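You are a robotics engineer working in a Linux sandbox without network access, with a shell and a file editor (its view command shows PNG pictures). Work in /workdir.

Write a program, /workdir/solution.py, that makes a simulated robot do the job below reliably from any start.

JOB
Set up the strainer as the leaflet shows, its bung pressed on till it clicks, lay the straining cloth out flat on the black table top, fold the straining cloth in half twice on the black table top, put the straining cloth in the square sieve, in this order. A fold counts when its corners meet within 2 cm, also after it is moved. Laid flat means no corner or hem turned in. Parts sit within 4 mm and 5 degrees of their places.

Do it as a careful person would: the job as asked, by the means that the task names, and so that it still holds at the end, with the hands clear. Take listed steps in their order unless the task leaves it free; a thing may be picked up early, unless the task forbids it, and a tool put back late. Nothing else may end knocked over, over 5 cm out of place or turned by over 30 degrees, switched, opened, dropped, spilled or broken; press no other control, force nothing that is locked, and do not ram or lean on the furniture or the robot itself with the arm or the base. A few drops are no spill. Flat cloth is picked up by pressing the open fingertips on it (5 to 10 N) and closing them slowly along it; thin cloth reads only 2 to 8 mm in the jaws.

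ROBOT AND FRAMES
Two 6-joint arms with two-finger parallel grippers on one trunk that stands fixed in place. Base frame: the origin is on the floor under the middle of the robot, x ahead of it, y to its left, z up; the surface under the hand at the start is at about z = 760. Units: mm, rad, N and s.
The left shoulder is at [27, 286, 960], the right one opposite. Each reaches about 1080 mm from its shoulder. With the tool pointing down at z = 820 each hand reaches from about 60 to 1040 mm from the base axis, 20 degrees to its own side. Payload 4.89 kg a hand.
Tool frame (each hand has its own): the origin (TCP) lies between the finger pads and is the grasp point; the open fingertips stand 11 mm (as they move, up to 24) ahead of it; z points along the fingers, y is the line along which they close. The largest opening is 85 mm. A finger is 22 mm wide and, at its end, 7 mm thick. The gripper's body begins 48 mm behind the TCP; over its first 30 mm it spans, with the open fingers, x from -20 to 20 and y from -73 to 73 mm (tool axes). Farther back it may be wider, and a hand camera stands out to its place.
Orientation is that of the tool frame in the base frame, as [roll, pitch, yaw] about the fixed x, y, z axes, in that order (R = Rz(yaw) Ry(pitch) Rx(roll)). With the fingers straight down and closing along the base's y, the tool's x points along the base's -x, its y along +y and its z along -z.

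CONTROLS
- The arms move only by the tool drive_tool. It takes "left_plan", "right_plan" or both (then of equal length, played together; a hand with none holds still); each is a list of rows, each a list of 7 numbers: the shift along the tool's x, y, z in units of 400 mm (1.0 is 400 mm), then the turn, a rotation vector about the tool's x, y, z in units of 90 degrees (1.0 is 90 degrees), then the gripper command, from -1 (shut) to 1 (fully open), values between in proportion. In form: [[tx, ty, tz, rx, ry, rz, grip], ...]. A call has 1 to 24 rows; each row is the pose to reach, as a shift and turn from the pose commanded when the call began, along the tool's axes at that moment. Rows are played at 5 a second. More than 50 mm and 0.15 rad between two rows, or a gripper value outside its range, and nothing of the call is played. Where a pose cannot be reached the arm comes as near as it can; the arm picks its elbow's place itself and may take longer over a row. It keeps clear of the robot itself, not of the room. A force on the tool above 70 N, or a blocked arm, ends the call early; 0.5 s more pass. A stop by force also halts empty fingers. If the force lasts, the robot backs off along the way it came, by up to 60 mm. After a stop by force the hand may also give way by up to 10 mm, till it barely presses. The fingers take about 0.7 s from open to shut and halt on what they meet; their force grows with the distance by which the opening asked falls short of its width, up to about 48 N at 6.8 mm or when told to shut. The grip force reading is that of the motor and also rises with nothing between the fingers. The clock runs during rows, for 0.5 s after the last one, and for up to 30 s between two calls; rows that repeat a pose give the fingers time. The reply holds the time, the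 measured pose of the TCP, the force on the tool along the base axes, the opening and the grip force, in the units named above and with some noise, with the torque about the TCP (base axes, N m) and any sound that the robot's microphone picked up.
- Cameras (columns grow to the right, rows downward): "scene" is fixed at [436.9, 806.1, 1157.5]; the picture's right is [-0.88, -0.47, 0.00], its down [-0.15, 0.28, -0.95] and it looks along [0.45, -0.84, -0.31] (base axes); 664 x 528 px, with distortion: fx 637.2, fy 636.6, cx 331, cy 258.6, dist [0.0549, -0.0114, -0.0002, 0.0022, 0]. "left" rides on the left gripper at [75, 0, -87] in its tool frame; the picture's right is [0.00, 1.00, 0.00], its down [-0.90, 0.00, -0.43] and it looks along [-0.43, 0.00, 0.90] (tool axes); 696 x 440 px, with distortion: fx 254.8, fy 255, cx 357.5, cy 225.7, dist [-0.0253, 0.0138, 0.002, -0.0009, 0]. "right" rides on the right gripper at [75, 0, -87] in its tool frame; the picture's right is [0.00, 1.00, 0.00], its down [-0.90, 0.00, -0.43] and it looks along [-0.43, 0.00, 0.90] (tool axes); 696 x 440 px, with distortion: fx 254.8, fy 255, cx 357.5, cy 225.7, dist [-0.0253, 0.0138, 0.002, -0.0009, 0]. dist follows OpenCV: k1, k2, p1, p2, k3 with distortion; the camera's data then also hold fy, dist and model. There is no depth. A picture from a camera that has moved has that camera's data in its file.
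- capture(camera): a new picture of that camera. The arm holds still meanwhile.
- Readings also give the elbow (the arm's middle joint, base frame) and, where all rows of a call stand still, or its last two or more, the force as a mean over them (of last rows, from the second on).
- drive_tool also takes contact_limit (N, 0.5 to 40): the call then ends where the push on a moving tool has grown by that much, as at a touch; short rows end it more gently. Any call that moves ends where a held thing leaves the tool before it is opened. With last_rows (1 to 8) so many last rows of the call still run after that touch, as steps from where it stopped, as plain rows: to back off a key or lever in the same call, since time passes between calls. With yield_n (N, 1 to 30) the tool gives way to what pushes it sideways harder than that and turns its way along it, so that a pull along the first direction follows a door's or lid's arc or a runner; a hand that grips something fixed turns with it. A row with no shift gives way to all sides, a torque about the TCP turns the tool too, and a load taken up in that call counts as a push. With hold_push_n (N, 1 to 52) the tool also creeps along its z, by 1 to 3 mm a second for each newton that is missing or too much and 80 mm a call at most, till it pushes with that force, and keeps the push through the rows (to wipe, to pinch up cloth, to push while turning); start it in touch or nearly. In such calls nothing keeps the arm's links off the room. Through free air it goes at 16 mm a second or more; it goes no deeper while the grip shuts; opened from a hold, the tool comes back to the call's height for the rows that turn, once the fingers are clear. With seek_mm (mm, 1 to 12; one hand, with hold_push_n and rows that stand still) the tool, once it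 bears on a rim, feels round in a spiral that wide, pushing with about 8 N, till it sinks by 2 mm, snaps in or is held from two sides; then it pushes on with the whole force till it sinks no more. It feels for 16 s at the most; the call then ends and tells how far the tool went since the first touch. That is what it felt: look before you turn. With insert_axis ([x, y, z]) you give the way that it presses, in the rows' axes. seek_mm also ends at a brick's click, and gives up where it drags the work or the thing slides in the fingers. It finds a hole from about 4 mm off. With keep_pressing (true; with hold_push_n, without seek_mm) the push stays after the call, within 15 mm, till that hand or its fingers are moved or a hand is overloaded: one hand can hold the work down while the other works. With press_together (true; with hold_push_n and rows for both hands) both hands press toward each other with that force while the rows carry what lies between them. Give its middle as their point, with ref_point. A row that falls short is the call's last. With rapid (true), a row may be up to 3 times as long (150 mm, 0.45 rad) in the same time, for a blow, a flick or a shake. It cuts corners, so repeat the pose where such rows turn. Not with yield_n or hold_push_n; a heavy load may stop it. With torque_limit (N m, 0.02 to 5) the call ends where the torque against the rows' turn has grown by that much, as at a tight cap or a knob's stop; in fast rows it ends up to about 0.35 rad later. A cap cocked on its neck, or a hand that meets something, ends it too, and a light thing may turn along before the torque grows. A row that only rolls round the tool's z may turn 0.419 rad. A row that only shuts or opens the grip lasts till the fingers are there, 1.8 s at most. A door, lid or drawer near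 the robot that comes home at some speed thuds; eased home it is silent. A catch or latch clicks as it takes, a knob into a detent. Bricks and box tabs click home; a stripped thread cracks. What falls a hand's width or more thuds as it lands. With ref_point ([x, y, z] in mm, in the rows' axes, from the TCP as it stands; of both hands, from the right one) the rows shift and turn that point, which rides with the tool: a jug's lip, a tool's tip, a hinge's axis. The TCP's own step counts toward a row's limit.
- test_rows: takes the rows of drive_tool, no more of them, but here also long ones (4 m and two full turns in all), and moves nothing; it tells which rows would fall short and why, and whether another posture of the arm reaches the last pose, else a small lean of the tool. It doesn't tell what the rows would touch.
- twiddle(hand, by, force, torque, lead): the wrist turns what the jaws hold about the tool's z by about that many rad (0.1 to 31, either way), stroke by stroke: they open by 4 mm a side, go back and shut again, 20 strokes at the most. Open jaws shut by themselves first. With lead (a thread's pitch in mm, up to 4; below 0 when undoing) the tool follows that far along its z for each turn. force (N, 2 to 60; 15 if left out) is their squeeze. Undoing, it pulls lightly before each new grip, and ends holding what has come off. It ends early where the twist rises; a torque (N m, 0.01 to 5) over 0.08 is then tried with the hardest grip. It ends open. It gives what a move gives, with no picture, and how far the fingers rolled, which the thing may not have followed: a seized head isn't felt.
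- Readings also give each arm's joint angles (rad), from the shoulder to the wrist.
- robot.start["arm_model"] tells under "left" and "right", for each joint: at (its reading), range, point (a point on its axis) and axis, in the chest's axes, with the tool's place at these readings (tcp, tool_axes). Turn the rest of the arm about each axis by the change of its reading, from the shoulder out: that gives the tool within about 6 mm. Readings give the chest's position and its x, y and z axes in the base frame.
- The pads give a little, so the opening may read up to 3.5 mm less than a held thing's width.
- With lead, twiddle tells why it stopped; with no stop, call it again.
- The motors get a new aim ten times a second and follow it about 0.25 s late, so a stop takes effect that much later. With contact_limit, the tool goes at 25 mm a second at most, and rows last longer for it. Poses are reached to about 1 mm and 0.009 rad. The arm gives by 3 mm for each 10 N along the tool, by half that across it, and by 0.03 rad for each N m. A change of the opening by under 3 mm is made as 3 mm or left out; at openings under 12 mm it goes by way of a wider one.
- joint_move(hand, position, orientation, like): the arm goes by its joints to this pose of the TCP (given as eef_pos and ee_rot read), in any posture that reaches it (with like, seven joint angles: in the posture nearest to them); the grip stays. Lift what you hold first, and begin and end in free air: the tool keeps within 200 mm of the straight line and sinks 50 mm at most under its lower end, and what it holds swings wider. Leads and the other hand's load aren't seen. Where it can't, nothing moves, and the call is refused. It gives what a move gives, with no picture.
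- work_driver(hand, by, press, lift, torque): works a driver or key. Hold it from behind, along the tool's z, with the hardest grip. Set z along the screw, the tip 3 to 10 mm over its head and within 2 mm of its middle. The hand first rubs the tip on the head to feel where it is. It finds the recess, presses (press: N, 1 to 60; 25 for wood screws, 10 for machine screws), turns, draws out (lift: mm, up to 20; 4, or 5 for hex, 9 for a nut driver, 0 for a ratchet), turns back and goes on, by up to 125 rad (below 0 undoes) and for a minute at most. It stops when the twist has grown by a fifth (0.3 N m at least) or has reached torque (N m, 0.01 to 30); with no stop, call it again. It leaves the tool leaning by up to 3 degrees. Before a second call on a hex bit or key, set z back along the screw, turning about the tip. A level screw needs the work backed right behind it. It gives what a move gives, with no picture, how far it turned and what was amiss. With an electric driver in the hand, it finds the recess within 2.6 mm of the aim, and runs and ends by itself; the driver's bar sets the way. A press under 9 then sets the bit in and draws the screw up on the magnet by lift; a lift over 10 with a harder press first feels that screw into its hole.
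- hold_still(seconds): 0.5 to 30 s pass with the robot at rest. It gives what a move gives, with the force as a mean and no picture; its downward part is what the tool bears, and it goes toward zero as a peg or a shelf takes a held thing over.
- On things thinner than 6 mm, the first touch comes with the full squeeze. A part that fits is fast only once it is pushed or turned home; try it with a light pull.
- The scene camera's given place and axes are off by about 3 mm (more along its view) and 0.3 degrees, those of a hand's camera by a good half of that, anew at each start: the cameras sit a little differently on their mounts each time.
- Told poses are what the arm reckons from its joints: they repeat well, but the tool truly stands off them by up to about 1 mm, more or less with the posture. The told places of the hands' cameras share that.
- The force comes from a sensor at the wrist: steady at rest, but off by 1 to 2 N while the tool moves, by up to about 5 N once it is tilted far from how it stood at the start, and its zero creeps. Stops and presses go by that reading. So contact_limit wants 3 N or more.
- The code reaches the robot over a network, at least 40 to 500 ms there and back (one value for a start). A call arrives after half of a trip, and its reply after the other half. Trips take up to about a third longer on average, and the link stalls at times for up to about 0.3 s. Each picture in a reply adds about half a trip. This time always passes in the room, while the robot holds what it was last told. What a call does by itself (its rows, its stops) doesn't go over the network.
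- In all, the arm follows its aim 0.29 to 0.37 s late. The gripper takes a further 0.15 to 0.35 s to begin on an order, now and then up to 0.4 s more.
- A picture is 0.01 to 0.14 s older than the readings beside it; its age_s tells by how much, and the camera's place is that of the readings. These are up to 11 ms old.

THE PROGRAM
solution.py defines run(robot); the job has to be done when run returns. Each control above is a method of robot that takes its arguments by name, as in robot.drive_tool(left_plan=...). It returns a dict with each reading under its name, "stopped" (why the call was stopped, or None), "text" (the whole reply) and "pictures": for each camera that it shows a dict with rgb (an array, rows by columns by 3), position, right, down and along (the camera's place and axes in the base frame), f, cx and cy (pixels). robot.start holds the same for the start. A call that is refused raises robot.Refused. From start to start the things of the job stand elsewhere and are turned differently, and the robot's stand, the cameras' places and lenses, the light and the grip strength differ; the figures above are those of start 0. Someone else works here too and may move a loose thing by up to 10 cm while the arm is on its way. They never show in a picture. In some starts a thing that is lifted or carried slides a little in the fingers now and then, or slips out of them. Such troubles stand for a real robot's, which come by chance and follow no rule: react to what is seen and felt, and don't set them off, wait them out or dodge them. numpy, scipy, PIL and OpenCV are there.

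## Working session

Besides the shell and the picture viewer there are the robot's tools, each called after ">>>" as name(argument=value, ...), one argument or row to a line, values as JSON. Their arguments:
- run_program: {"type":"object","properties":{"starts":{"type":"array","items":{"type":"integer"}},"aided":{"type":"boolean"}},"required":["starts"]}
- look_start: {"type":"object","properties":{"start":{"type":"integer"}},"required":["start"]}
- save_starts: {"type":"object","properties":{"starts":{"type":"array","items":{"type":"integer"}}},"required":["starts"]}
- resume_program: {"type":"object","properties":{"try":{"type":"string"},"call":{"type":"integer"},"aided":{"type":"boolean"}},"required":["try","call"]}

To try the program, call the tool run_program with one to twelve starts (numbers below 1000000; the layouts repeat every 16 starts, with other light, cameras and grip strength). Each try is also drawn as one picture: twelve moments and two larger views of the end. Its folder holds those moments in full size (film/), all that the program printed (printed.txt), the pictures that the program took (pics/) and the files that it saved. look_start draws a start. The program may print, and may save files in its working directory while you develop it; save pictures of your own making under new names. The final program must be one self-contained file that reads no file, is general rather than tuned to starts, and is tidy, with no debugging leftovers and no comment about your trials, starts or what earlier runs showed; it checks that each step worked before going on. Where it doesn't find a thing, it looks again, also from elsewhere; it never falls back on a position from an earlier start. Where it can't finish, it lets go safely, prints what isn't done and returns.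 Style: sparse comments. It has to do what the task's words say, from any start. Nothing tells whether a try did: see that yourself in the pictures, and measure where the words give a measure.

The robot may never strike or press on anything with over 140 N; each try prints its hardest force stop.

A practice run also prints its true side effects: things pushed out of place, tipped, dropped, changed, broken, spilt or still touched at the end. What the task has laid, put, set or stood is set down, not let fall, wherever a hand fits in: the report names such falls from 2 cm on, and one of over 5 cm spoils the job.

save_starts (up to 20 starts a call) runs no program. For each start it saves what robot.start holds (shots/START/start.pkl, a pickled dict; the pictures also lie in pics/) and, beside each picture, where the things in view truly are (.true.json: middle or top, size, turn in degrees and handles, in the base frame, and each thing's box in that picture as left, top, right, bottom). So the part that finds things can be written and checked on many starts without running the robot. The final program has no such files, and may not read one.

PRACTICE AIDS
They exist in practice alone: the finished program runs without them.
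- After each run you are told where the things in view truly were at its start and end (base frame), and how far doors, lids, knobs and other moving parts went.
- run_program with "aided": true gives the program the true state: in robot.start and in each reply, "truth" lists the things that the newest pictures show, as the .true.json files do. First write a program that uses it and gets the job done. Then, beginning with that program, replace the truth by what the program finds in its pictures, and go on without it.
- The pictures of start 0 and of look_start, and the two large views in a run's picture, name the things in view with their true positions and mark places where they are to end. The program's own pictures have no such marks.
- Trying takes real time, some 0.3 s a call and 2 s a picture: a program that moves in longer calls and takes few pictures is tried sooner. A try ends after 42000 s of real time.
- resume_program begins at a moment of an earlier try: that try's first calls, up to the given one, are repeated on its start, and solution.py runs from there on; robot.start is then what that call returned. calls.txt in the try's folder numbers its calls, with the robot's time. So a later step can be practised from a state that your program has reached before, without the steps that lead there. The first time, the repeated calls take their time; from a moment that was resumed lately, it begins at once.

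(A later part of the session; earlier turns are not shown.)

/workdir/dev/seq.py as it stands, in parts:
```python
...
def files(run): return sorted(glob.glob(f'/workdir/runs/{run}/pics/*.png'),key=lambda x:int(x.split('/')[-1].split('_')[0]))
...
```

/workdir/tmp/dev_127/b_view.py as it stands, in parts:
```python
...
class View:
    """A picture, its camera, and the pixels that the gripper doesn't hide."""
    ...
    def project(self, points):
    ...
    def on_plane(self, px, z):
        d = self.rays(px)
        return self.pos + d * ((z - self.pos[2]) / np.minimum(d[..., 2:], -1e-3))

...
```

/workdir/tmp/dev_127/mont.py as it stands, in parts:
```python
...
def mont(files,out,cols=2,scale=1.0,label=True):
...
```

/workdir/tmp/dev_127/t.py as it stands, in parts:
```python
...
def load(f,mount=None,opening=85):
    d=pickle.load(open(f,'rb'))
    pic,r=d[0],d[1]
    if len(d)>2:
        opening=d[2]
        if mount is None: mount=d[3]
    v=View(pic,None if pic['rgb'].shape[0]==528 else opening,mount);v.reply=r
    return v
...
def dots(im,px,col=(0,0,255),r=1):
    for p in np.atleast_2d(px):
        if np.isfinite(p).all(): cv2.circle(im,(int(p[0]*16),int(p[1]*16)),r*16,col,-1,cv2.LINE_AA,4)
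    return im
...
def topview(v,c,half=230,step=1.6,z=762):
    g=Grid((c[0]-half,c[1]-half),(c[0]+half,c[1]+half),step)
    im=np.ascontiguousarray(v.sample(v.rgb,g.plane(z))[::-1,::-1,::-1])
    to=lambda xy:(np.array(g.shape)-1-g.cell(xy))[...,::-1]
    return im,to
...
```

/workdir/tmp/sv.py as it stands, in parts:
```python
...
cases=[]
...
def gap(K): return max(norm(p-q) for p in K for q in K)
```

View /workdir/tmp/a.png

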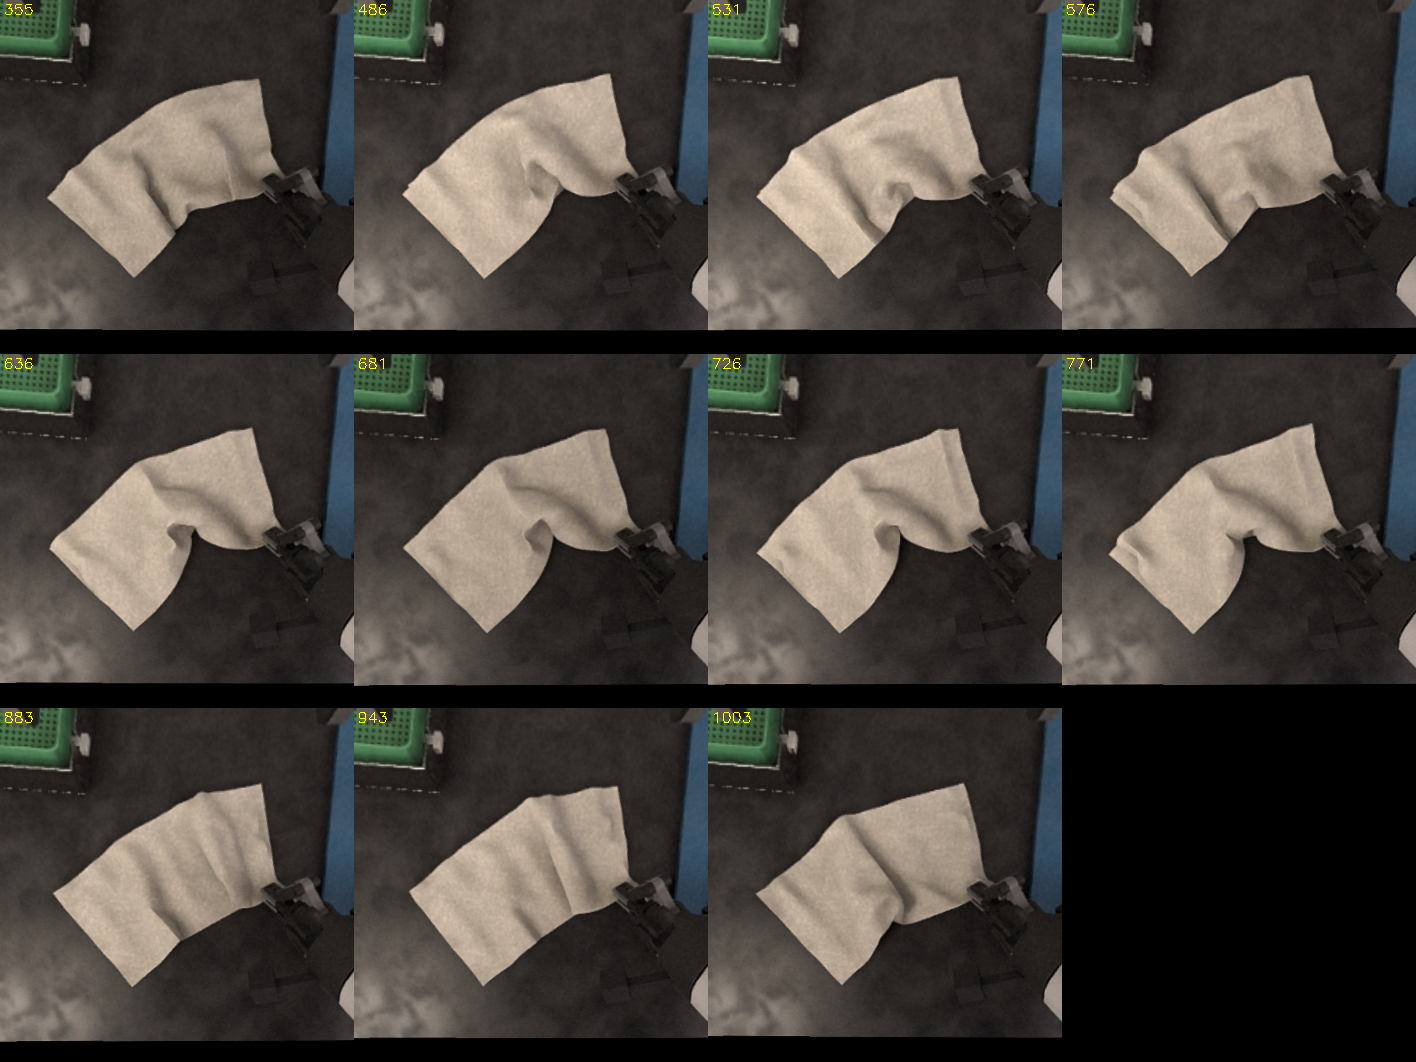

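View /workdir/tmp/b.png

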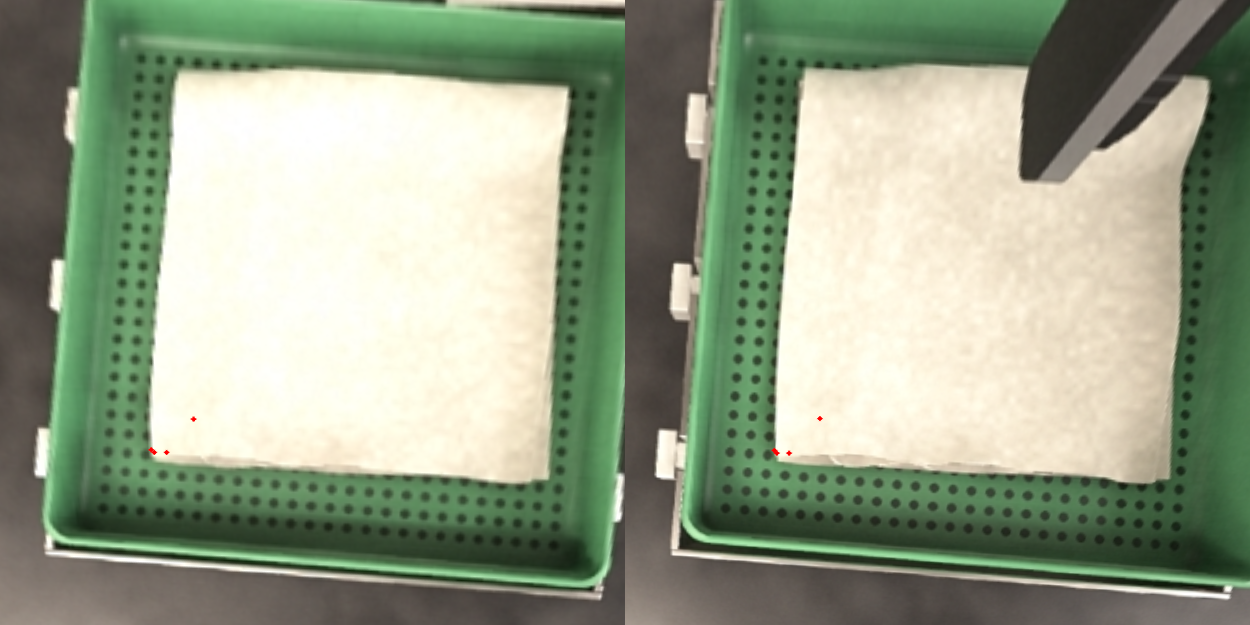

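```bash
cd /workdir; cat > tmp/sv2.py <<'EOF'
exec(open('/workdir/tmp/sv.py').read())
def V(f,op=85.0):
    j=json.load(open(f[:-4]+'.json')); j['rgb']=cv2.imread(f)[...,::-1].copy(); return View(j,op,np.zeros(6))
T2={1020:([728,451,12],[[637,500,815],[634,504,815],[641,509,819],[634,502,814]]),1021:([721,372,163],[[680,461,816],[678,456,824],[670,454,816],[671,458,816]]),1022:([762,275,-25],[[678,243,814],[678,245,813],[668,246,819],[669,243,814]]),1025:([668,468,-51],[[570,486,814],[573,488,822],[571,478,821],[567,479,816]]),1026:([643,213,-149],[[546,232,817],[547,231,816],[550,242,814],[550,239,818]]),1027:([805,316,170],[[718,263,814],[722,259,815],[728,255,815],[724,258,814]]),1028:([679,450,173],[[628,533,814],[628,535,817],[628,534,815],[626,533,814]]),1030:([733,387,-5],[[670,465,815],[682,447,820],[669,464,814],[669,459,814]]),1033:([709,380,-95],[[658,447,814],[644,450,815],[643,449,814],[651,447,814]]),1034:([520,351,5],[[457,272,815],[465,276,814],[460,274,819],[464,273,816]]),1035:([616,437,-71],[[531,477,814],[531,475,816],[530,477,814],[530,473,814]])}
for s,(sv,K) in T2.items():
    for tag,f in zip('sc',files(f'131_start{s}')[-2:]):
        cases.append((f'{s}{tag}',V(f),np.r_[sv[:2],845,np.radians(sv[2]),0,0],np.array(K,float)))
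EOF
cat > tmp/q8.py <<'EOF'
exec(open('/workdir/tmp/sv2.py').read())
ims=[]
for name,v,sv,K in cases:
    if not (name.endswith('c') and len(name)==5 or name in('1009','1011','1014','1030s','128s','117c','1017')): continue
    im,to=topview(v,K.mean(0)+0.25*(sv[:3]-K.mean(0)),60,0.48,818)
    b=im.astype(np.float32).min(2); m=b>0.6*np.percentile(b,95); lo,hi=np.percentile(b[m],[6,99.5])
    sat=(im.max(2)[m]>252).mean()
    im=cv2.cvtColor(np.clip((b-lo)/(hi-lo)*255,0,255).astype(np.uint8),cv2.COLOR_GRAY2BGR)
    for k in K: dots(im,to(v.on_plane(v.project(k),818)),(0,0,255),1)
    cv2.putText(im,f"{name} g{gap(K):.0f} {lo:.0f}-{hi:.0f} s{sat:.1f}",(3,14),0,.45,(0,200,255),1); ims.append(im)
mont(ims,'/workdir/tmp/a.png',6,1)
EOF
dev/py < tmp/q8.py; sed -n 5,58p dev/b_view.py
```

```text
    """A picture, its camera, and the pixels that the gripper doesn't hide."""

    def __init__(self, pic, opening=None, mount=None):
        self.rgb = np.ascontiguousarray(pic["rgb"])
        u, _, vt = np.linalg.svd(np.array([pic["right"], pic["down"], pic["along"]], float))
        self.told = np.array(pic["position"], float), u @ vt
        self.K = np.array([[pic["f"], 0, pic["cx"]], [0, pic.get("fy", pic["f"]), pic["cy"]], [0, 0, 1.0]])
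        self.dist = np.array(pic.get("dist", np.zeros(5)), float)
        self.remount(np.zeros(6) if mount is None else mount)
        self.clear = np.full(self.rgb.shape[:2], 255, np.uint8)
        self.clear[:3] = self.clear[-3:] = self.clear[:, :3] = self.clear[:, -3:] = 0
        if opening is not None:
            self.tool = self.told[1].T @ CAMERA_AXES
            self.tcp = self.told[0] - self.tool @ CAMERA_AT
            self.hide_gripper(opening)
        gains = self.white_balance()
        self.grey = (self.rgb * gains).mean(2)
        # The cap keeps overexposed places neutral.
        self.colour = np.minimum(self.rgb * gains, 255 * gains.min())

    def remount(self, mount):
        """Applies the camera's mounting error: a shift and a turn in its own axes."""
        pos, axes = self.told
        self.pos, self.axes = pos + mount[:3] @ axes, turn(mount[3:]) @ axes

    def hide(self, points, margin=9):
        hull = cv2.convexHull(np.clip(self.project(points), -2000, 2000).astype(np.int32))
        cv2.fillConvexPoly(self.clear, hull, 0)
        cv2.polylines(self.clear, [hull], True, 0, 2 * margin)

    def hide_gripper(self, opening):
        w, tip = opening / 2, tip_length(opening)
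        for s in (-1, 1):
            pad = box_corners((-11, 11), (s * w, s * (w + 8)), (tip, tip - 38))
            back = box_corners((-13, 13), (s * (w + 2), s * (w + 18)), (tip - 22, tip - 48))
            joint = box_corners((-18, 18), (s * (w + 2), s * (w + 34)), (tip - 44, tip - 52))
            root = box_corners((-18, 18), (s * 10, s * 68), (-78,))
            for part in (pad, back, np.vstack([joint, root])):
                self.hide(self.tcp + part @ self.tool.T)
        self.hide(self.tcp + box_corners((-30, 25), (-30, 30), (-66, -90)) @ self.tool.T)
        if opening < 30:
            self.hide(self.tcp + box_corners((-18, 18), (-20, 20), (-26, -60)) @ self.tool.T)

    def white_balance(self):
        """The gains that make the table's grey neutral. The black gripper tells roughly which hue that is."""
        px, clear = cv2.blur(self.rgb.astype(np.float32), (5, 5))[::4, ::4] + 1, self.clear[::4, ::4] > 0
        level = px.mean(2)
        ratio = np.log(px / level[..., None])
        cast = np.median(ratio[~clear & (level <= np.percentile(level[~clear], 60))], axis=0)
        for spread in (0.3, 0.2):
            plain = clear & (np.ptp(ratio - cast, axis=2) < spread) & (level > 25) & (level < np.percentile(level[clear], 70))
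            cast = np.median(ratio[plain], axis=0) if plain.sum() > 300 else cast
        return np.exp(-cast).astype(np.float32)
```

View /workdir/tmp/a.png

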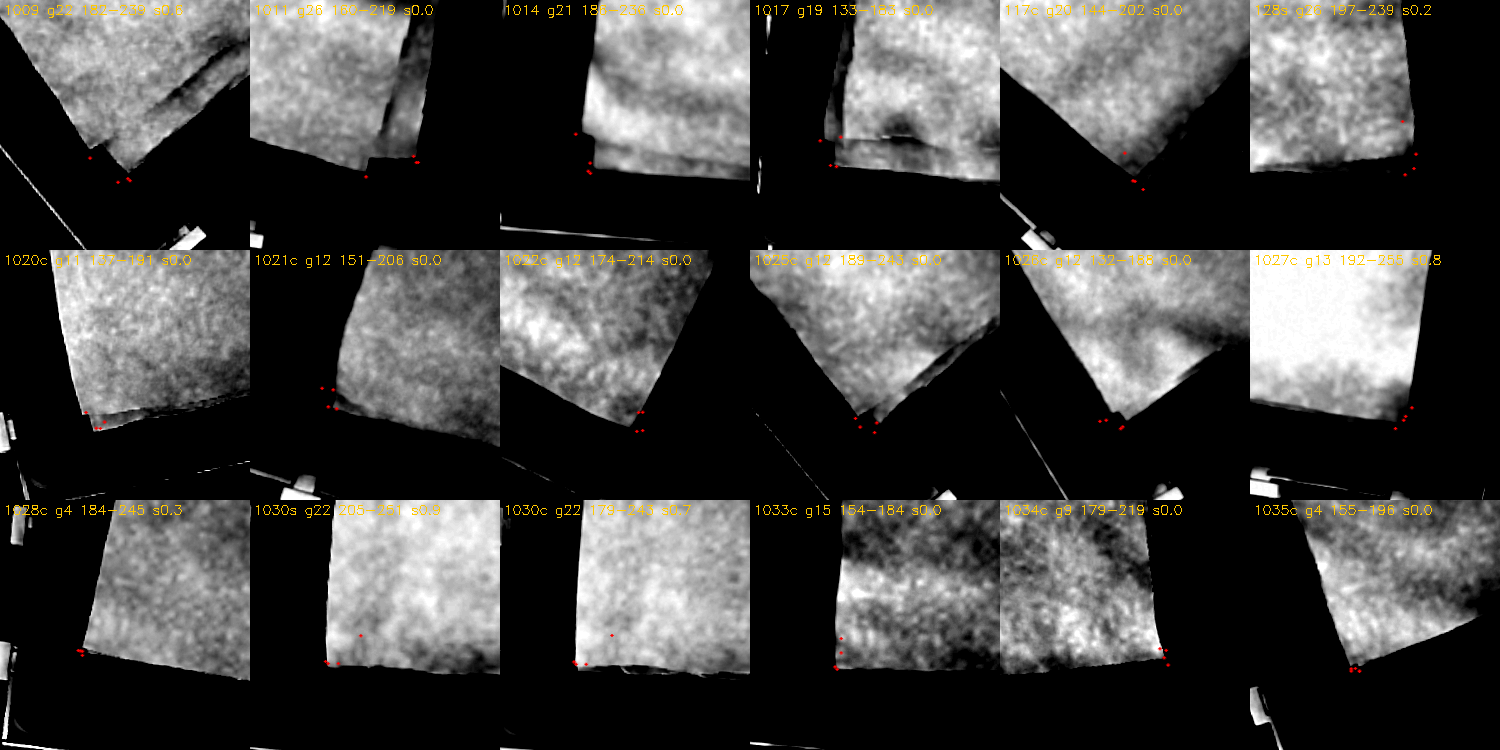

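```bash
cd /workdir && grep -n "def " dev/h_cloth.py && wc -l dev/*.py solution.py && cat tmp/k3.py
```

```text
5:def on_tips(tip, R, opening=0.0):
10:def slanted(inward, slant, roll=0.0):
15:def on_lower_tip(tip, R, opening):
48:    def __init__(self, robot):
59:    def outline_in(self, views):
67:    def see_cloth(self):
86:    def ground(self, q):
90:    def obstacles(self):
95:    def poses_over(self, hand, spot, heights):
106:    def reach_for(self, *plans, orders=None, within=()):
132:    def shift(spot, R, closed):
136:    def touch(self, poses):
140:    def press(self, openings, force, **options):
151:    def pinch(self, poses):
166:    def clamp(self, hand, openings):
171:    def check_hold(self, hands):
175:    def unpinch(self, hands):
187:    def runways(self, size, lead_in, yaws, near=(520.0, 30.0), leans=(0.0,), spacing=18):
198:        def share(mask, ahead, yaw, length, width):
219:    def apart(self, tips, uprights, lean=0.0):
227:    def spaced(self, stages):
235:    def hang_pair(self, start, way, most):
249:        def stage(carried, lifted, turned, span):
268:    def swing(hang):
275:    def over_edge(hang, edge):
279:    def lay(self, grips, runways, lead, stages, first_lean, rapid=True):
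307:    def draw_out(self, hand):
325:    def put_cloth_down(self):
338:    def recover(self):
351:    def corner_spots(self, corner, held, hand, shallow):
363:    def hem_spots(self, corner, hem):
372:    def lay_sheet(self, inward):
379:        def stages(runway):
390:    def lift_off(self):
393:    def smooth(self, corners):
407:    def turn_out(self, corner, opposite, depth):
420:    def best_pair(self, outline, corners):
424:        def merit(a, b):
429:        def preference(pair):
435:    def spread(self, outline):
487:    def fold_once(self, corners, blunt):
506:    def fits(self, hand, poses, opening, heights):
510:    def tracing(held, corner, along, slant, lean):
529:    def tracing_slants(self, held, corner, along, heights):
540:    def page_turn(self, tips, middle, along, first, Q, heights):
558:    def turning_cost(self, middle, along, heights):
569:    def release_crease(self, hand):
577:    def doubled_outline(self, view):
586:    def free_corners(self):
598:    def shut_on(self, tip):
606:    def is_bare(view, points):
611:    def grip_corner(self, right, left):
642:    def turn_over(self, right, left):
656:    def fold_twice(self, corners, blunt):
674:    def sieve_floor(self):
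677:    def mark_heads(self):
680:    def find_sieve_again(self):
688:    def check_sieve(self):
707:    def raising(place, inward):
716:    def grip_fold(self, middle, inward):
755:    def withdraw(self):
766:    def way_into_sieve(self, heading, hanging):
784:    def put_in_sieve(self, corners):
804:    def outline_in_sieve(self, aim, height, ahead):
813:    def take_from_sieve(self, outline):
822:    def is_flat(self, outline):
831:    def is_folded(self, outline):
842:    def corners_meet(self, outline):
851:    def crease_side(self, corners):
855:    def cloth_step(self):
884:    def do_cloth(self):
   104 dev/a_head.py
   196 dev/b_view.py
    81 dev/base0.py
   292 dev/c_parts.py
    36 dev/cam0.py
    32 dev/chain.py
    36 dev/cm2.py
   119 dev/d_table.py
   262 dev/e_arms.py
   154 dev/exp1.py
   750 dev/f_strainer.py
     5 dev/final.py
    21 dev/free.py
   145 dev/g_outline.py
   888 dev/h_cloth.py
    28 dev/hang.py
     4 dev/m1.py
    16 dev/m10.py
    39 dev/m11.py
    16 dev/m12.py
    36 dev/m13.py
     8 dev/m14.py
    29 dev/m15.py
    24 dev/m16.py
    27 dev/m17.py
    14 dev/m18.py
    34 dev/m19.py
    13 dev/m2.py
    11 dev/m20.py
    12 dev/m21.py
    65 dev/m22.py
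    34 dev/m23.py
    24 dev/m3.py
    45 dev/m4.py
    39 dev/m5.py
    18 dev/m6.py
    22 dev/m7.py
    20 dev/m8.py
     8 dev/m9.py
    15 dev/mont.py
    53 dev/old_exp0.py
    13 dev/seq.py
    26 dev/st.py
    12 dev/stdata.py
    37 dev/syn.py
   170 dev/t.py
    22 dev/tr.py
     3 dev/v1.py
     1 dev/v2.py
     1 dev/v3.py
    62 dev/x.py
    15 dev/y_run.py
   101 dev/z_dev.py
  2720 solution.py
  6958 total
import sys,os
log=lambda *a:None
from scipy.spatial.distance import cdist
for L in range(int(os.environ.get("P",0)),16,2):
  for dy in (0,):
    job=kin_job(LAYOUTS[L]);arms=job.arms;job.span=266
    r=job.runways((312,312),80,np.pi+np.radians([0,8,-8,16,-16,25,-25]))[0]
    c=square(r.centre,bearing(r.way)+dy,312)
    def free():
        held=at(arms.tip("right"),TABLE)
        along, inward = -job.crease, np.cross(job.crease, UP)
        arms.look=lambda h:type("V",(),dict(grey=np.ones(3),sample=lambda s,*a:np.zeros(4)))()
        arms.inspect("left", job.cloth, 0.0, 420, 75)
        k=held+along*HEM_OUT-inward*GRIP_IN
        global info; info=(held[:2].round(),round(bearing(along),2),job.tracing_slants(held,k,along,job.obstacles()),round(float(np.arccos(-arms.rot("right")[2,2])),2))
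        job.doubled_outline=lambda v:([k,k+inward*312],0)
        return k,k+inward*312
    job.free_corners=free
    job.is_bare=lambda *a:True
    out=[]
    def wrapf(name):
        f=getattr(job,name)
        def g(*a,**k):
            v=f(*a,**k); b={k[0]:v for k,v in bad(job).items()}
            if b: out.append((name,b))
            return v
        setattr(job,name,g)
    for n in ('fold_once','release_crease','grip_corner','turn_over','grip_fold','put_in_sieve'): wrapf(n)
    try:
        job.fold_twice(c,np.zeros(4))
        job.two_layers=2;arms.look=lambda h:None
        arms.move_all({h: arms.route(h,*(arms.eye_pose(h,job.cloth+[0,s*115,0],0.0,440,95) or arms.home(h)),85.0) for h,s in zip(HANDS,(1,-1))});bad(job)
        cc=square(job.cloth,bearing(job.crease),156)
        job.put_in_sieve(cc)
    except Mishap as e: out.append(('FAIL',str(e)))
    print(L,info,job.cloth[:2].round(),round(bearing(job.crease),2),out)
```

```bash
cd /workdir && cat dev/h_cloth.py | sed -n 1,420p
```

```text
# ---------------------------------------------------------------- the cloth

def on_tips(tip, R, opening=0.0):
    """The tool's position with the lowest edge of its fingertips at the height of tip, about that point."""
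    return tip - R[:, 2] * tip_length(opening) + UP * (11 * abs(R[2, 0]) + (8 + opening / 2) * abs(R[2, 1]))


def slanted(inward, slant, roll=0.0):
    """Fingers that point down and inward, one of them under the other."""
    return turn(np.cross(inward, UP) * slant) @ down(bearing(inward) - np.pi / 2) @ turn(UP * roll)


def on_lower_tip(tip, R, opening):
    """The tool's position with the lower finger's lowest edge at tip."""
    return tip + R[:, 1] * np.sign(R[2, 1]) * (opening / 2 + 8) - R[:, 2] * tip_length(opening) + UP * 11 * abs(R[2, 0])


@dataclass
class Spot:
    """Where to pinch. The fingers close across the ridge, and the one on the side of still stays in place."""

    place: np.ndarray
    ridge: np.ndarray
    opening: float
    hem: np.ndarray = None
    still: np.ndarray = None
    cost: float = 0.0
    hand: str = None
    stroke: np.ndarray = (0.0, 0.0, 0.0)
    flips: tuple = (0, np.pi)


@dataclass
class Runway:
    """Where the cloth's middle is to lie, the direction in which it is drawn there, and the hands' last lean."""

    score: float
    centre: np.ndarray
    way: np.ndarray
    lean: float


class Job(Strainer):
    """Spreads the cloth, folds it twice and lays it in the sieve."""

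    def __init__(self, robot):
        super().__init__(robot)
        self.setbacks = self.near_misses = self.stalls = 0
        self.smoothed = self.widest = self.allowance = self.two_layers = 0.0
        self.held, self.brushed = [], False
        self.spots, self.stills = {}, {}
        self.crease, self.folded, self.near_sieve = np.zeros(3), False, False
        self.cloth = np.array([600.0, 50.0, TABLE])

    # ------------------------------------------------------------ looking

    def outline_in(self, views):
        zones = [self.table.zone(v, ("board",)) for v in views]
        outline = Outline.find(views, zones, [cloth_mask(v, zone) for v, zone in zip(views, zones)], self.cloth)
        if outline is not None:
            self.cloth = at(outline.middle, TABLE)
            self.table.mark("cloth", outline.points, CLOTH_HEAP)
        return outline

    def see_cloth(self):
        """The cloth's outline from above, through both hands' cameras."""
        arms = self.arms
        for attempt in range(4):
            aim = self.cloth
            poses = {h: arms.eye_pose(h, aim + [0, s * 115, 0], 0.0, 440, 95) for h, s in zip(HANDS, (1, -1))}
            poses = {h: pose or arms.home(h) for h, pose in poses.items()}
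            arms.move_all({h: arms.route(h, *pose, 85.0) for h, pose in poses.items()})
            _S["tag"] = "see"
            outline = self.outline_in([arms.look(h) for h in HANDS])
            if outline is None:
                self.cloth = np.array([600.0, 50.0, TABLE])
                self.outline_in(self.overview(self.rng.uniform(-40, 40)))
            elif not outline.cut.any() or norm(self.cloth - aim) < 30 or attempt == 3:
                return outline
        raise Mishap("the cloth can't be seen on the table")

    # ------------------------------------------------------------ moves

    def ground(self, q):
        board = morph(self.table.things["board"][0], cv2.MORPH_DILATE, 8)
        return TABLE + RAIL_HEIGHT * float(self.table.grid.value(board, q)[0])

    def obstacles(self):
        """The heights of all that a hand near the table must keep clear of."""
        heights = self.table.heights(("cloth",), 6)
        return heights - 20 * (heights <= TABLE)

    def poses_over(self, hand, spot, heights):
        arms, points, narrow = self.arms, gripper_points(spot.opening), gripper_points(20)
        place = spot.place + UP * (self.ground(spot.place) - TABLE)
        for flip, lean in itertools.product(spot.flips, (0, 0.15, 0.3, -0.15, -0.3)):
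            R = down(bearing(spot.ridge) + flip, lean)
            p = on_tips(place, R, spot.opening)
            end = on_tips(place + spot.stroke + self.shift(spot, R, spot.opening), R, 20)
            if all(arms.slack(hand, q, R) > 0 and arms.clearance(q, R, skin, heights) > -1 for q, skin in ((p, points), (end, narrow))):
                strain = abs(wrap(heading_of(R) - arms.azimuth(hand, p, R))) + 3 * abs(lean) + norm((p - arms.base[hand])[:2]) / 50
                yield hand, p, R, spot, spot.cost + strain + 5 * (spot.hand == OTHER[hand])

    def reach_for(self, *plans, orders=None, within=()):
        """Brings the hands over the cloth by the first plan that works. A plan gives each hand some spots to choose from."""
        arms = self.arms
        heights = self.table.heights(("cloth", "board", *within), 8)
        for plan in plans:
            options = [option for order in orders or itertools.permutations(HANDS, len(plan)) for option in itertools.product(*(
                [pose for spot in spots for pose in self.poses_over(hand, spot, heights)] for hand, spots in zip(order, plan)))]
            crossed = [max(sum(p[1] * (1 if hand == "right" else -1) for hand, p, *_ in option), 0) * (len(plan) - 1) for option in options]
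            costs = [sum(cost for *_, cost in option) + over / 10 + self.rng.normal() * self.setbacks
                     for option, over in zip(options, crossed)]
            for option in (options[k] for k in np.argsort(costs)[:300]):
                poses = {hand: (p, R) for hand, p, R, *_ in option}
                if len(poses) == 1:
                    arms.give_way(OTHER[option[0][0]], option[0][1])
                if arms.gap({hand: (p + self.shift(spot, R, spot.opening), R) for hand, p, R, spot, _ in option}) < ARM_GAP:
                    continue
                ways = {hand: arms.route(hand, p + UP * 60, R, spot.opening) for hand, p, R, spot, _ in option}
                if arms.reaches({hand: way + [(poses[hand][0] + UP * 10,)] for hand, way in ways.items()}):
                    log("plan", [k for k, q in enumerate(plans) if q is plan], [(hand, spot.place[:2].round(), spot.cost) for hand, _, _, spot, _ in option])
                    arms.move_all(ways)
                    self.spots = {hand: spot for hand, _, _, spot, _ in option}
                    self.stills = {hand: R.T @ self.shift(spot, R, 1) for hand, _, R, spot, _ in option}
                    return poses
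        raise Mishap("no way to reach the cloth")

    @staticmethod
    def shift(spot, R, closed):
        """How the hand moves while the fingers close by so much."""
        return np.zeros(3) if spot.still is None else R[:, 1] * np.sign(R[:, 1] @ spot.still) * closed / 2

    def touch(self, poses):
        self.arms.move_all({h: [(p + UP * 14, R)] for h, (p, R) in poses.items()}, 25.0)
        self.arms.move_all({h: [(p - UP * 8, R)] for h, (p, R) in poses.items()}, 4.0, contact_limit=4)

    def press(self, openings, force, **options):
        """Runs each hand's fingers through some openings while their tips bear on the cloth."""
        arms, paths = self.arms, {}
        for hand, steps in openings.items():
            p, R = arms.pos(hand), arms.rot(hand)
            closed = steps[0] - np.r_[steps[0], steps[:-1]]
            # Rows that don't move would each wait for the fingers.
            paths[hand] = [(p + R @ self.stills[hand] * closed[k] + R[:, 0] * 0.3 * (k % 2) * (k < len(steps) - 2), R, opening)
                           for k, opening in enumerate(steps)]
        arms.play(paths, hold_push_n=force, **options)

    def pinch(self, poses):
        arms = self.arms
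        self.touch(poses)
        for _ in range(4):
            first = {h: min(self.spots[h].opening, round(arms.width(h) + 2)) for h in poses}
            closing = [85] * 4 + list(np.arange(max(first.values()) - 4, 12.5, -4)) + [0] * 5
            with suppress(Slipped):
                self.press({h: np.minimum(closing, first[h] * (first[h] > 12)) for h in poses}, 7)
                arms.move_all({h: [(arms.pos(h) + UP * 10,)] for h in poses})
                break
        log("pinched", [(h, arms.width(h)) for h in poses])
        if min(arms.width(h) for h in poses) < PLEAT:
            self.unpinch(poses)
            raise Mishap("the fingers didn't get hold of the cloth")

    def clamp(self, hand, openings):
        arms = self.arms
        p, R = arms.pos(hand), arms.rot(hand)
        arms.play({hand: [(p + R[:, 0] * 0.3 * (k % 2 == 0), R, opening) for k, opening in enumerate(openings)]})

    def check_hold(self, hands):
        if not all(self.arms.holds(h) for h in hands):
            raise Slipped("the cloth isn't in the fingers")

    def unpinch(self, hands):
        """Sets a pinch down and opens it along the table, which takes its pleat out."""
        arms = self.arms
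        widest = {h: min(max(self.spots[h].opening, 40) + 4, 85) for h in hands}
        opening = np.arange(13, max(widest.values()), 4.0)
        with suppress(Slipped):
            arms.move_all({h: [(on_tips(at(arms.tip(h), TABLE - 12), arms.rot(h)),)] for h in hands}, 4.0, contact_limit=4)
            self.press({h: np.minimum([0] * 3 + list(opening) + [85] * 3, widest[h]) for h in hands}, 4)
        if min(arms.width(h) for h in hands) < 40:
            arms.play({h: [(arms.pos(h), arms.rot(h), widest[h])] * 3 for h in hands})
        arms.move_all({h: [(arms.pos(h) + UP * 70,)] for h in hands}, 15.0)

    def runways(self, size, lead_in, yaws, near=(520.0, 30.0), leans=(0.0,), spacing=18):
        """Places for laying down a rectangle, the best first. Some whose lead-in crosses the strainer are kept as a last resort."""
        table, grid = self.table, self.table.grid
        free = table.room(("cloth",)).astype(np.float32)
        tall = table.heights(("cloth", "board"), 10) > TABLE
        unsafe = tall | ~table.top & (grid.xy[..., 0] > table.edge + 20)
        strainer = tall & (table.heights(("cloth", "board", *STRAINER), 10) <= TABLE)
        cost = 0.05 * np.linalg.norm(grid.xy - near, axis=2)
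        half = norm(size) / 2 + max(lead_in, 50) + grid.step
        window = Grid((-half, -half), (half, half), grid.step)

        def share(mask, ahead, yaw, length, width):
            kernel = window.polygon(square(toward(yaw) * ahead, yaw, length, width))
            return cv2.filter2D(mask.astype(np.float32), -1, kernel / kernel.sum())

        found = []
        for k, yaw in enumerate(yaws):
            body = window.polygon(square((0, 0), yaw, *size)).astype(np.uint8)
            score = np.minimum(cv2.erode(free, body), 45) - 600 * share(free == 0, 0, yaw, *size) - cost - 2 * k
            brushing, snagging = (share(mask, -(size[0] + lead_in) / 2, yaw, lead_in, size[1]) for mask in (unsafe, strainer))
            score -= 60 * brushing + 700 * snagging
            score -= 200 * share(tall, size[0] / 2 - 20, yaw, 90, size[1] + 40) + 900 * share(tall, 0, yaw, *size)
            for lean in leans:
                wrists = square(toward(yaw) * (size[0] / 2 - 14 + 266 * np.sin(lean)), yaw, 0, size[1] - (50 if lean else 20))
                room = np.min([np.linalg.norm(grid.xy + w - base[:2], axis=2) for w in wrists[1:3] for base in self.arms.base.values()], 0)
                total = score - 3 * np.maximum(BODY_CLEAR + 12 - room, 0) - 70 * (leans[0] - lean)
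                for pardon in [0] * 4 + [700] * 7:
                    cell = np.unravel_index(np.argmax(total + pardon * snagging), grid.shape)
                    found.append(Runway(total[cell], at(grid.place(cell), TABLE), toward(yaw), lean))
                    total[np.linalg.norm(grid.xy - grid.place(cell), axis=2) < spacing] = -np.inf
        return sorted(found, key=lambda runway: -runway.score)

    def apart(self, tips, uprights, lean=0.0):
        """Poses on these fingertips, leaning away from each other by so much."""
        poses = {}
        for hand in HANDS:
            R = turn(np.cross(UP, unit(at(tips[hand] - tips[OTHER[hand]], 0))) * lean) @ uprights[hand]
            poses[hand] = on_tips(tips[hand], R), R
        return poses

    def spaced(self, stages):
        """Waypoints through stages of (fingertips, rotations), with the least lean that keeps the arms apart."""
        for lean in np.arange(0, 0.65, 0.1):
            poses = [self.apart(*stage, lean) for stage in stages]
            if min(self.arms.gap(pose) for pose in poses) > ARM_GAP:
                break
        return {hand: [pose[hand] for pose in poses] for hand in HANDS}

    def hang_pair(self, start, way, most):
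        """Lifts the cloth to hang from both hands at start, taut and across the way. Returns their grips."""
        arms = self.arms
        span = norm(arms.tip("left") - arms.tip("right")) - 8
        middle = (arms.tip("left") + arms.tip("right")) / 2
        line = unit(at(arms.tip("left") - arms.tip("right"), 0))
        across = np.cross(UP, way) * np.sign(np.cross(UP, way)[1])
        swing = wrap(bearing(across) - bearing(line))
        swings = {}
        for h, s in zip(HANDS, (1, -1)):
            now, there = arms.azimuth(h, arms.pos(h), arms.rot(h)), arms.azimuth(h, start + s * across * 100, down())
            twist = wrap(heading_of(arms.rot(h)) - now) + wrap(now - there)
            swings[h] = np.clip(twist + swing + wrap(bearing(-s * line) - bearing(self.spots[h].hem)), -2.6, 2.6) - twist

        def stage(carried, lifted, turned, span):
            centre = at(middle + (start - middle) * carried, middle[2] + (start[2] - middle[2]) * lifted)
            return ({h: centre + s * turn(UP * swing * turned) @ line * span / 2 for h, s in zip(HANDS, (1, -1))},
                    {h: down(heading_of(arms.rot(h)) + swings[h] * turned) for h in HANDS})

        early = np.interp(middle[0] - start[0], [100, 250], [0, 0.4])
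        shares = (early, 0.6, 0), (0.5, 0.8, 0.25), (0.7, 1, 0.5), (0.85, 1, 0.75), (1, 1, 1)
        taut = stage(1, 1, 1, max(most, span + 20))
        ways = self.spaced([stage(*share, span) for share in shares] + [taut])
        arms.move_all({h: way[:-1] for h, way in ways.items()}, 20.0)
        self.check_hold(HANDS)
        if not arms.move_all({h: way[-1:] for h, way in ways.items()}, 3.0, contact_limit=3.5) and most > CLOTH_SIDE:
            raise Slipped("the cloth doesn't come taut between the hands")
        span = norm(arms.tip("left") - arms.tip("right")) - 6
        log("span", span)
        peek(self, "hang")
        return {h: (s * across * span / 2, taut[1][h]) for h, s in zip(HANDS, (1, -1))}

    @staticmethod
    def swing(hang):
        """Stages (behind its end, height) of a lay that swings the cloth back first, so that no hem is tucked under."""
        back, top = 0.73 * hang + 98, 1.1 * hang + 21
        return [(0.46 * hang + 36, top), (back, top), (back, top), (back - 105, top - 85),
                (0.45 * hang - 30, 0.75 * hang - 68), (0.15 * hang + 12, 0.2 * hang), (0, 5)]

    @staticmethod
    def over_edge(hang, edge):
        """Stages of a lay that draws the cloth in over the table's edge, which lies so far behind its end."""
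        return [(edge - 170, hang + 26), (edge + 45, hang + 26), (edge + 45, hang - 80), (edge - 150, 95), (55, 42), (0, 5)]

    def lay(self, grips, runways, lead, stages, first_lean, rapid=True):
        """Lays the hanging cloth on the best runway along which the hands stay clear of things. They end so far beyond its middle."""
        arms, heights = self.arms, self.obstacles()
        points = {h: np.vstack([gripper_points(0), gripper_points(46) - self.stills[h] * 46]) for h in HANDS}
        for scale, runway in sorted(itertools.product((1, 0.85, 0.7), runways), key=lambda o: -o[1].score - 250 * o[0]):
            end, steps = runway.centre + runway.way * lead, stages(runway)
            spin = turn(UP * wrap(bearing(runway.way) - bearing(runways[0].way)))
            leans = np.interp(range(len(steps)), [2, len(steps) - 1], [first_lean, runway.lean])
            ways = self.spaced([({h: end - runway.way * behind + UP * height + spin @ offset * scale for h, (offset, _) in grips.items()},
                                 {h: turn(np.cross(UP, runway.way) * lean) @ spin @ R for h, (_, R) in grips.items()})
                                for (behind, height), lean in zip(steps, leans)])
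            if all(arms.slack(h, p - R @ self.stills[h] * 46, R) > -6 for h, (*_, (p, R)) in ways.items()) and all(
                    arms.clearance(p, R, points[h], heights) > 0 for h, path in arms.rows(ways, 25.0, 1).items() for p, R, _ in path[::-1]):
                break
        else:
            raise Mishap("no room to lay the cloth down")
        log("lay", end[:2].round(), runway.way[:2], scale, round(runways[0].score - runway.score), runway.lean)
        self.cloth, self.crease = runway.centre, runway.way
        arms.move_all({hand: way[:1] for hand, way in ways.items()}, 20.0)
        arms.rest(1.0)
        self.check_hold(HANDS)
        if rapid:
            arms.play(arms.rows({hand: way[1:-1] for hand, way in ways.items()}, 149.0, 0.44), rapid=True)
        else:
            arms.move_all({hand: way[1:-1] for hand, way in ways.items()}, 16.0)
        arms.move_all({hand: way[-1:] for hand, way in ways.items()}, 12.0)
        self.check_hold(HANDS)

    def draw_out(self, hand):
        """Draws the cloth out long from one hand, which brings a corner out at its far end."""
        arms = self.arms
        arms.move(OTHER[hand], at(arms.pos(OTHER[hand]), max(arms.pos(OTHER[hand])[2], TABLE + 150)), opening=50.0)
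        arms.park(OTHER[hand])
        side = 1 if hand == "left" else -1
        runway = self.runways((440, 200), 110, side * np.radians([120, 140, 100, 160, 80, 60]))[0]
        self.cloth, way = runway.centre, runway.way
        end, path = self.cloth + way * 170, []
        for behind, height, lean in ((490, 430, 0.8), (360, 350, 0.8), (32, 26, 0), (0, 6, 0)):
            R = turn(np.cross(UP, way) * lean) @ down(bearing(-way))
            path.append((on_tips(end - way * behind + UP * height, R), R))
        arms.move(hand, at((2 * arms.pos(hand) + path[0][0]) / 3, max(arms.pos(hand)[2], TABLE + 280)), step=25.0)
        arms.move_all({hand: path[:1]}, 25.0)
        self.check_hold([hand])
        arms.move_all({hand: path[1:]}, 18.0)
        self.unpinch([hand])

    def put_cloth_down(self):
        arms = self.arms
        hands = [h for h in HANDS if arms.holds(h)]
        if len(hands) == 1:
            self.draw_out(hands[0])
        elif hands:
            middle = (arms.tip("left") + arms.tip("right")) / 2
            offsets = {h: at(arms.tip(h) - middle, 0) for h in hands}
            self.cloth = self.runways(2 * np.abs(offsets["left"][:2]) + 160, 10, [0.0], middle[:2])[0].centre
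            arms.move_all({h: [(at(arms.pos(h) + self.cloth - middle, arms.pos(h)[2]),),
                               (on_tips(self.cloth + offsets[h] + UP * 20, arms.rot(h)),)] for h in hands}, 20.0)
            self.unpinch(hands)

    def recover(self):
        if self.sieve is not None:
            self.setbacks += 1
            try:
                self.arms.rest()
                self.arms.back_off()
                self.put_cloth_down()
            except Mishap as mishap:
                print("while setting the cloth down:", mishap)
        super().recover()

    # ------------------------------------------------------------ spreading

    def corner_spots(self, corner, held, hand, shallow):
        """Pinches at a corner with their ridge along one of its hems, where the cloth folds most readily.

        A shallow pinch takes only the layer that juts out farthest."""
        hem, side = corner.hems[held], corner.hems[1 - held]
        deep = np.interp(corner.quality, [0.1, 0.4], [5, 0]) + min(self.setbacks, 2) * 3
        tip = at(corner.tip, TABLE)
        if shallow:
            return [Spot(tip + hem * 30 + side, side, 36, hem, hem, hand=hand)]
        return [Spot(tip + hem * (25 + deep) + side * (14 + deep), side, 36 + deep, hem, hem, hand=hand),
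                Spot(tip + hem * (20 + deep) + side * (25 + deep), hem, 38 + deep, hem, cost=4, hand=hand)]

    def hem_spots(self, corner, hem):
        """Pinches at a corner and near the end of a stretch of the outline that begins there."""
        middle, d = fit_line(hem[-22:-4])
        side = np.array([-d[1], d[0]]) * np.sign(cross(hem[12] - hem[0], corner.inward))
        first = at(corner.tip, TABLE) + corner.inward * 30
        second = at(middle + d * max(0, 150 - norm(middle - corner.tip)) + side * 22, TABLE)
        line = unit(second - first)
        return [[Spot(first, line, 38, line)], [Spot(second, -line, 38, -line)]]

    def lay_sheet(self, inward):
        """Lays out what both hands have pinched, drawing it toward the robot or away from it."""
        yaws = np.pi * inward + np.radians([0, 8, -8, 16, -16, 25, -25])
        near = (520.0 if inward else self.table.edge + 230, 30.0)
        runways = self.runways((CLOTH_SIDE, CLOTH_SIDE), 80 if inward else 150, yaws, near)
        best, lead, hang = runways[0], CLOTH_SIDE / 2 - 14, CLOTH_SIDE - 18

        def stages(runway):
            return self.swing(hang) if inward else self.over_edge(hang, lead + (runway.centre[0] - self.table.edge) / runway.way[0])

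        behind, height = stages(best)[0]
        grips = self.hang_pair(best.centre + best.way * (lead - behind) + UP * height, best.way, 420)
        hang += np.clip(0.4 * (205 - 2 * norm(grips["left"][0])), 0, 50)
        self.lay(grips, runways, lead, stages, 0.3 if inward else 0.5, inward)
        tips = [self.arms.tip(h) for h in HANDS]
        self.held, self.brushed = [tip + unit(tip - other) * 30 for tip, other in (tips, tips[::-1])], not inward
        self.unpinch(HANDS)

    def lift_off(self):
        self.arms.move_all({h: [(self.arms.pos(h) + UP * 12,), (self.arms.pos(h) + UP * 50, None, 20.0)] for h in HANDS}, 10.0)

    def smooth(self, corners):
        """Strokes opposite corners apart with the fingertips."""
        arms = self.arms
        for a, b in ((corners[0], corners[2]), (corners[1], corners[3])):
            d = at(unit(b - a), 0)
            pull = np.clip((CLOTH_SIDE * np.sqrt(2) - norm(b - a)) / 2 + 4, 6, 18)
            poses = self.reach_for([[Spot(at(q, TABLE) + e * depth, d, 0.0, cost=depth / 8, stroke=-e * pull) for depth in (32, 55, 80)]
                                    for q, e in ((a, d), (b, -d))])
            self.touch(poses)
            outward = {h: unit(at(arms.pos(h) - arms.pos(OTHER[h]), 0)) for h in HANDS}
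            arms.play({h: [(arms.pos(h) + outward[h] * x, arms.rot(h), 0.0) for x in np.r_[0, 0, np.arange(0, pull + 1, 3)]]
                       for h in HANDS}, hold_push_n=4)
            self.lift_off()

    def turn_out(self, corner, opposite, depth):
        """One hand pins the cloth. The other sweeps just over it, turns back a tip folded in so deep, and pats its crease."""
        arms = self.arms
        d = at(unit(corner - opposite), 0)
        start = Spot(at(corner, TABLE) - d * (2 * depth + 26), np.cross(UP, d), 0.0, stroke=d * (depth + 31))
        pins = [Spot(at(opposite, TABLE) + d * x, ridge, 0.0) for x in (60, 120) for ridge in (d, start.ridge)]
        self.touch(self.reach_for([[start], pins]))
        hand = next(h for h in HANDS if self.spots[h] is start)
        p, pin = arms.pos(hand), arms.pos(OTHER[hand]) - UP * 1.2
        stops = [(p + d * x + UP * z,) for x, z in ((0, 2.5), (depth + 31, 2.5), (depth + 31, -1.5), (depth + 31, -1.5))]
        arms.move_all({hand: stops, OTHER[hand]: [(pin,)] * len(stops)}, 5.0)
        self.lift_off()

    def best_pair(self, outline, corners):
```

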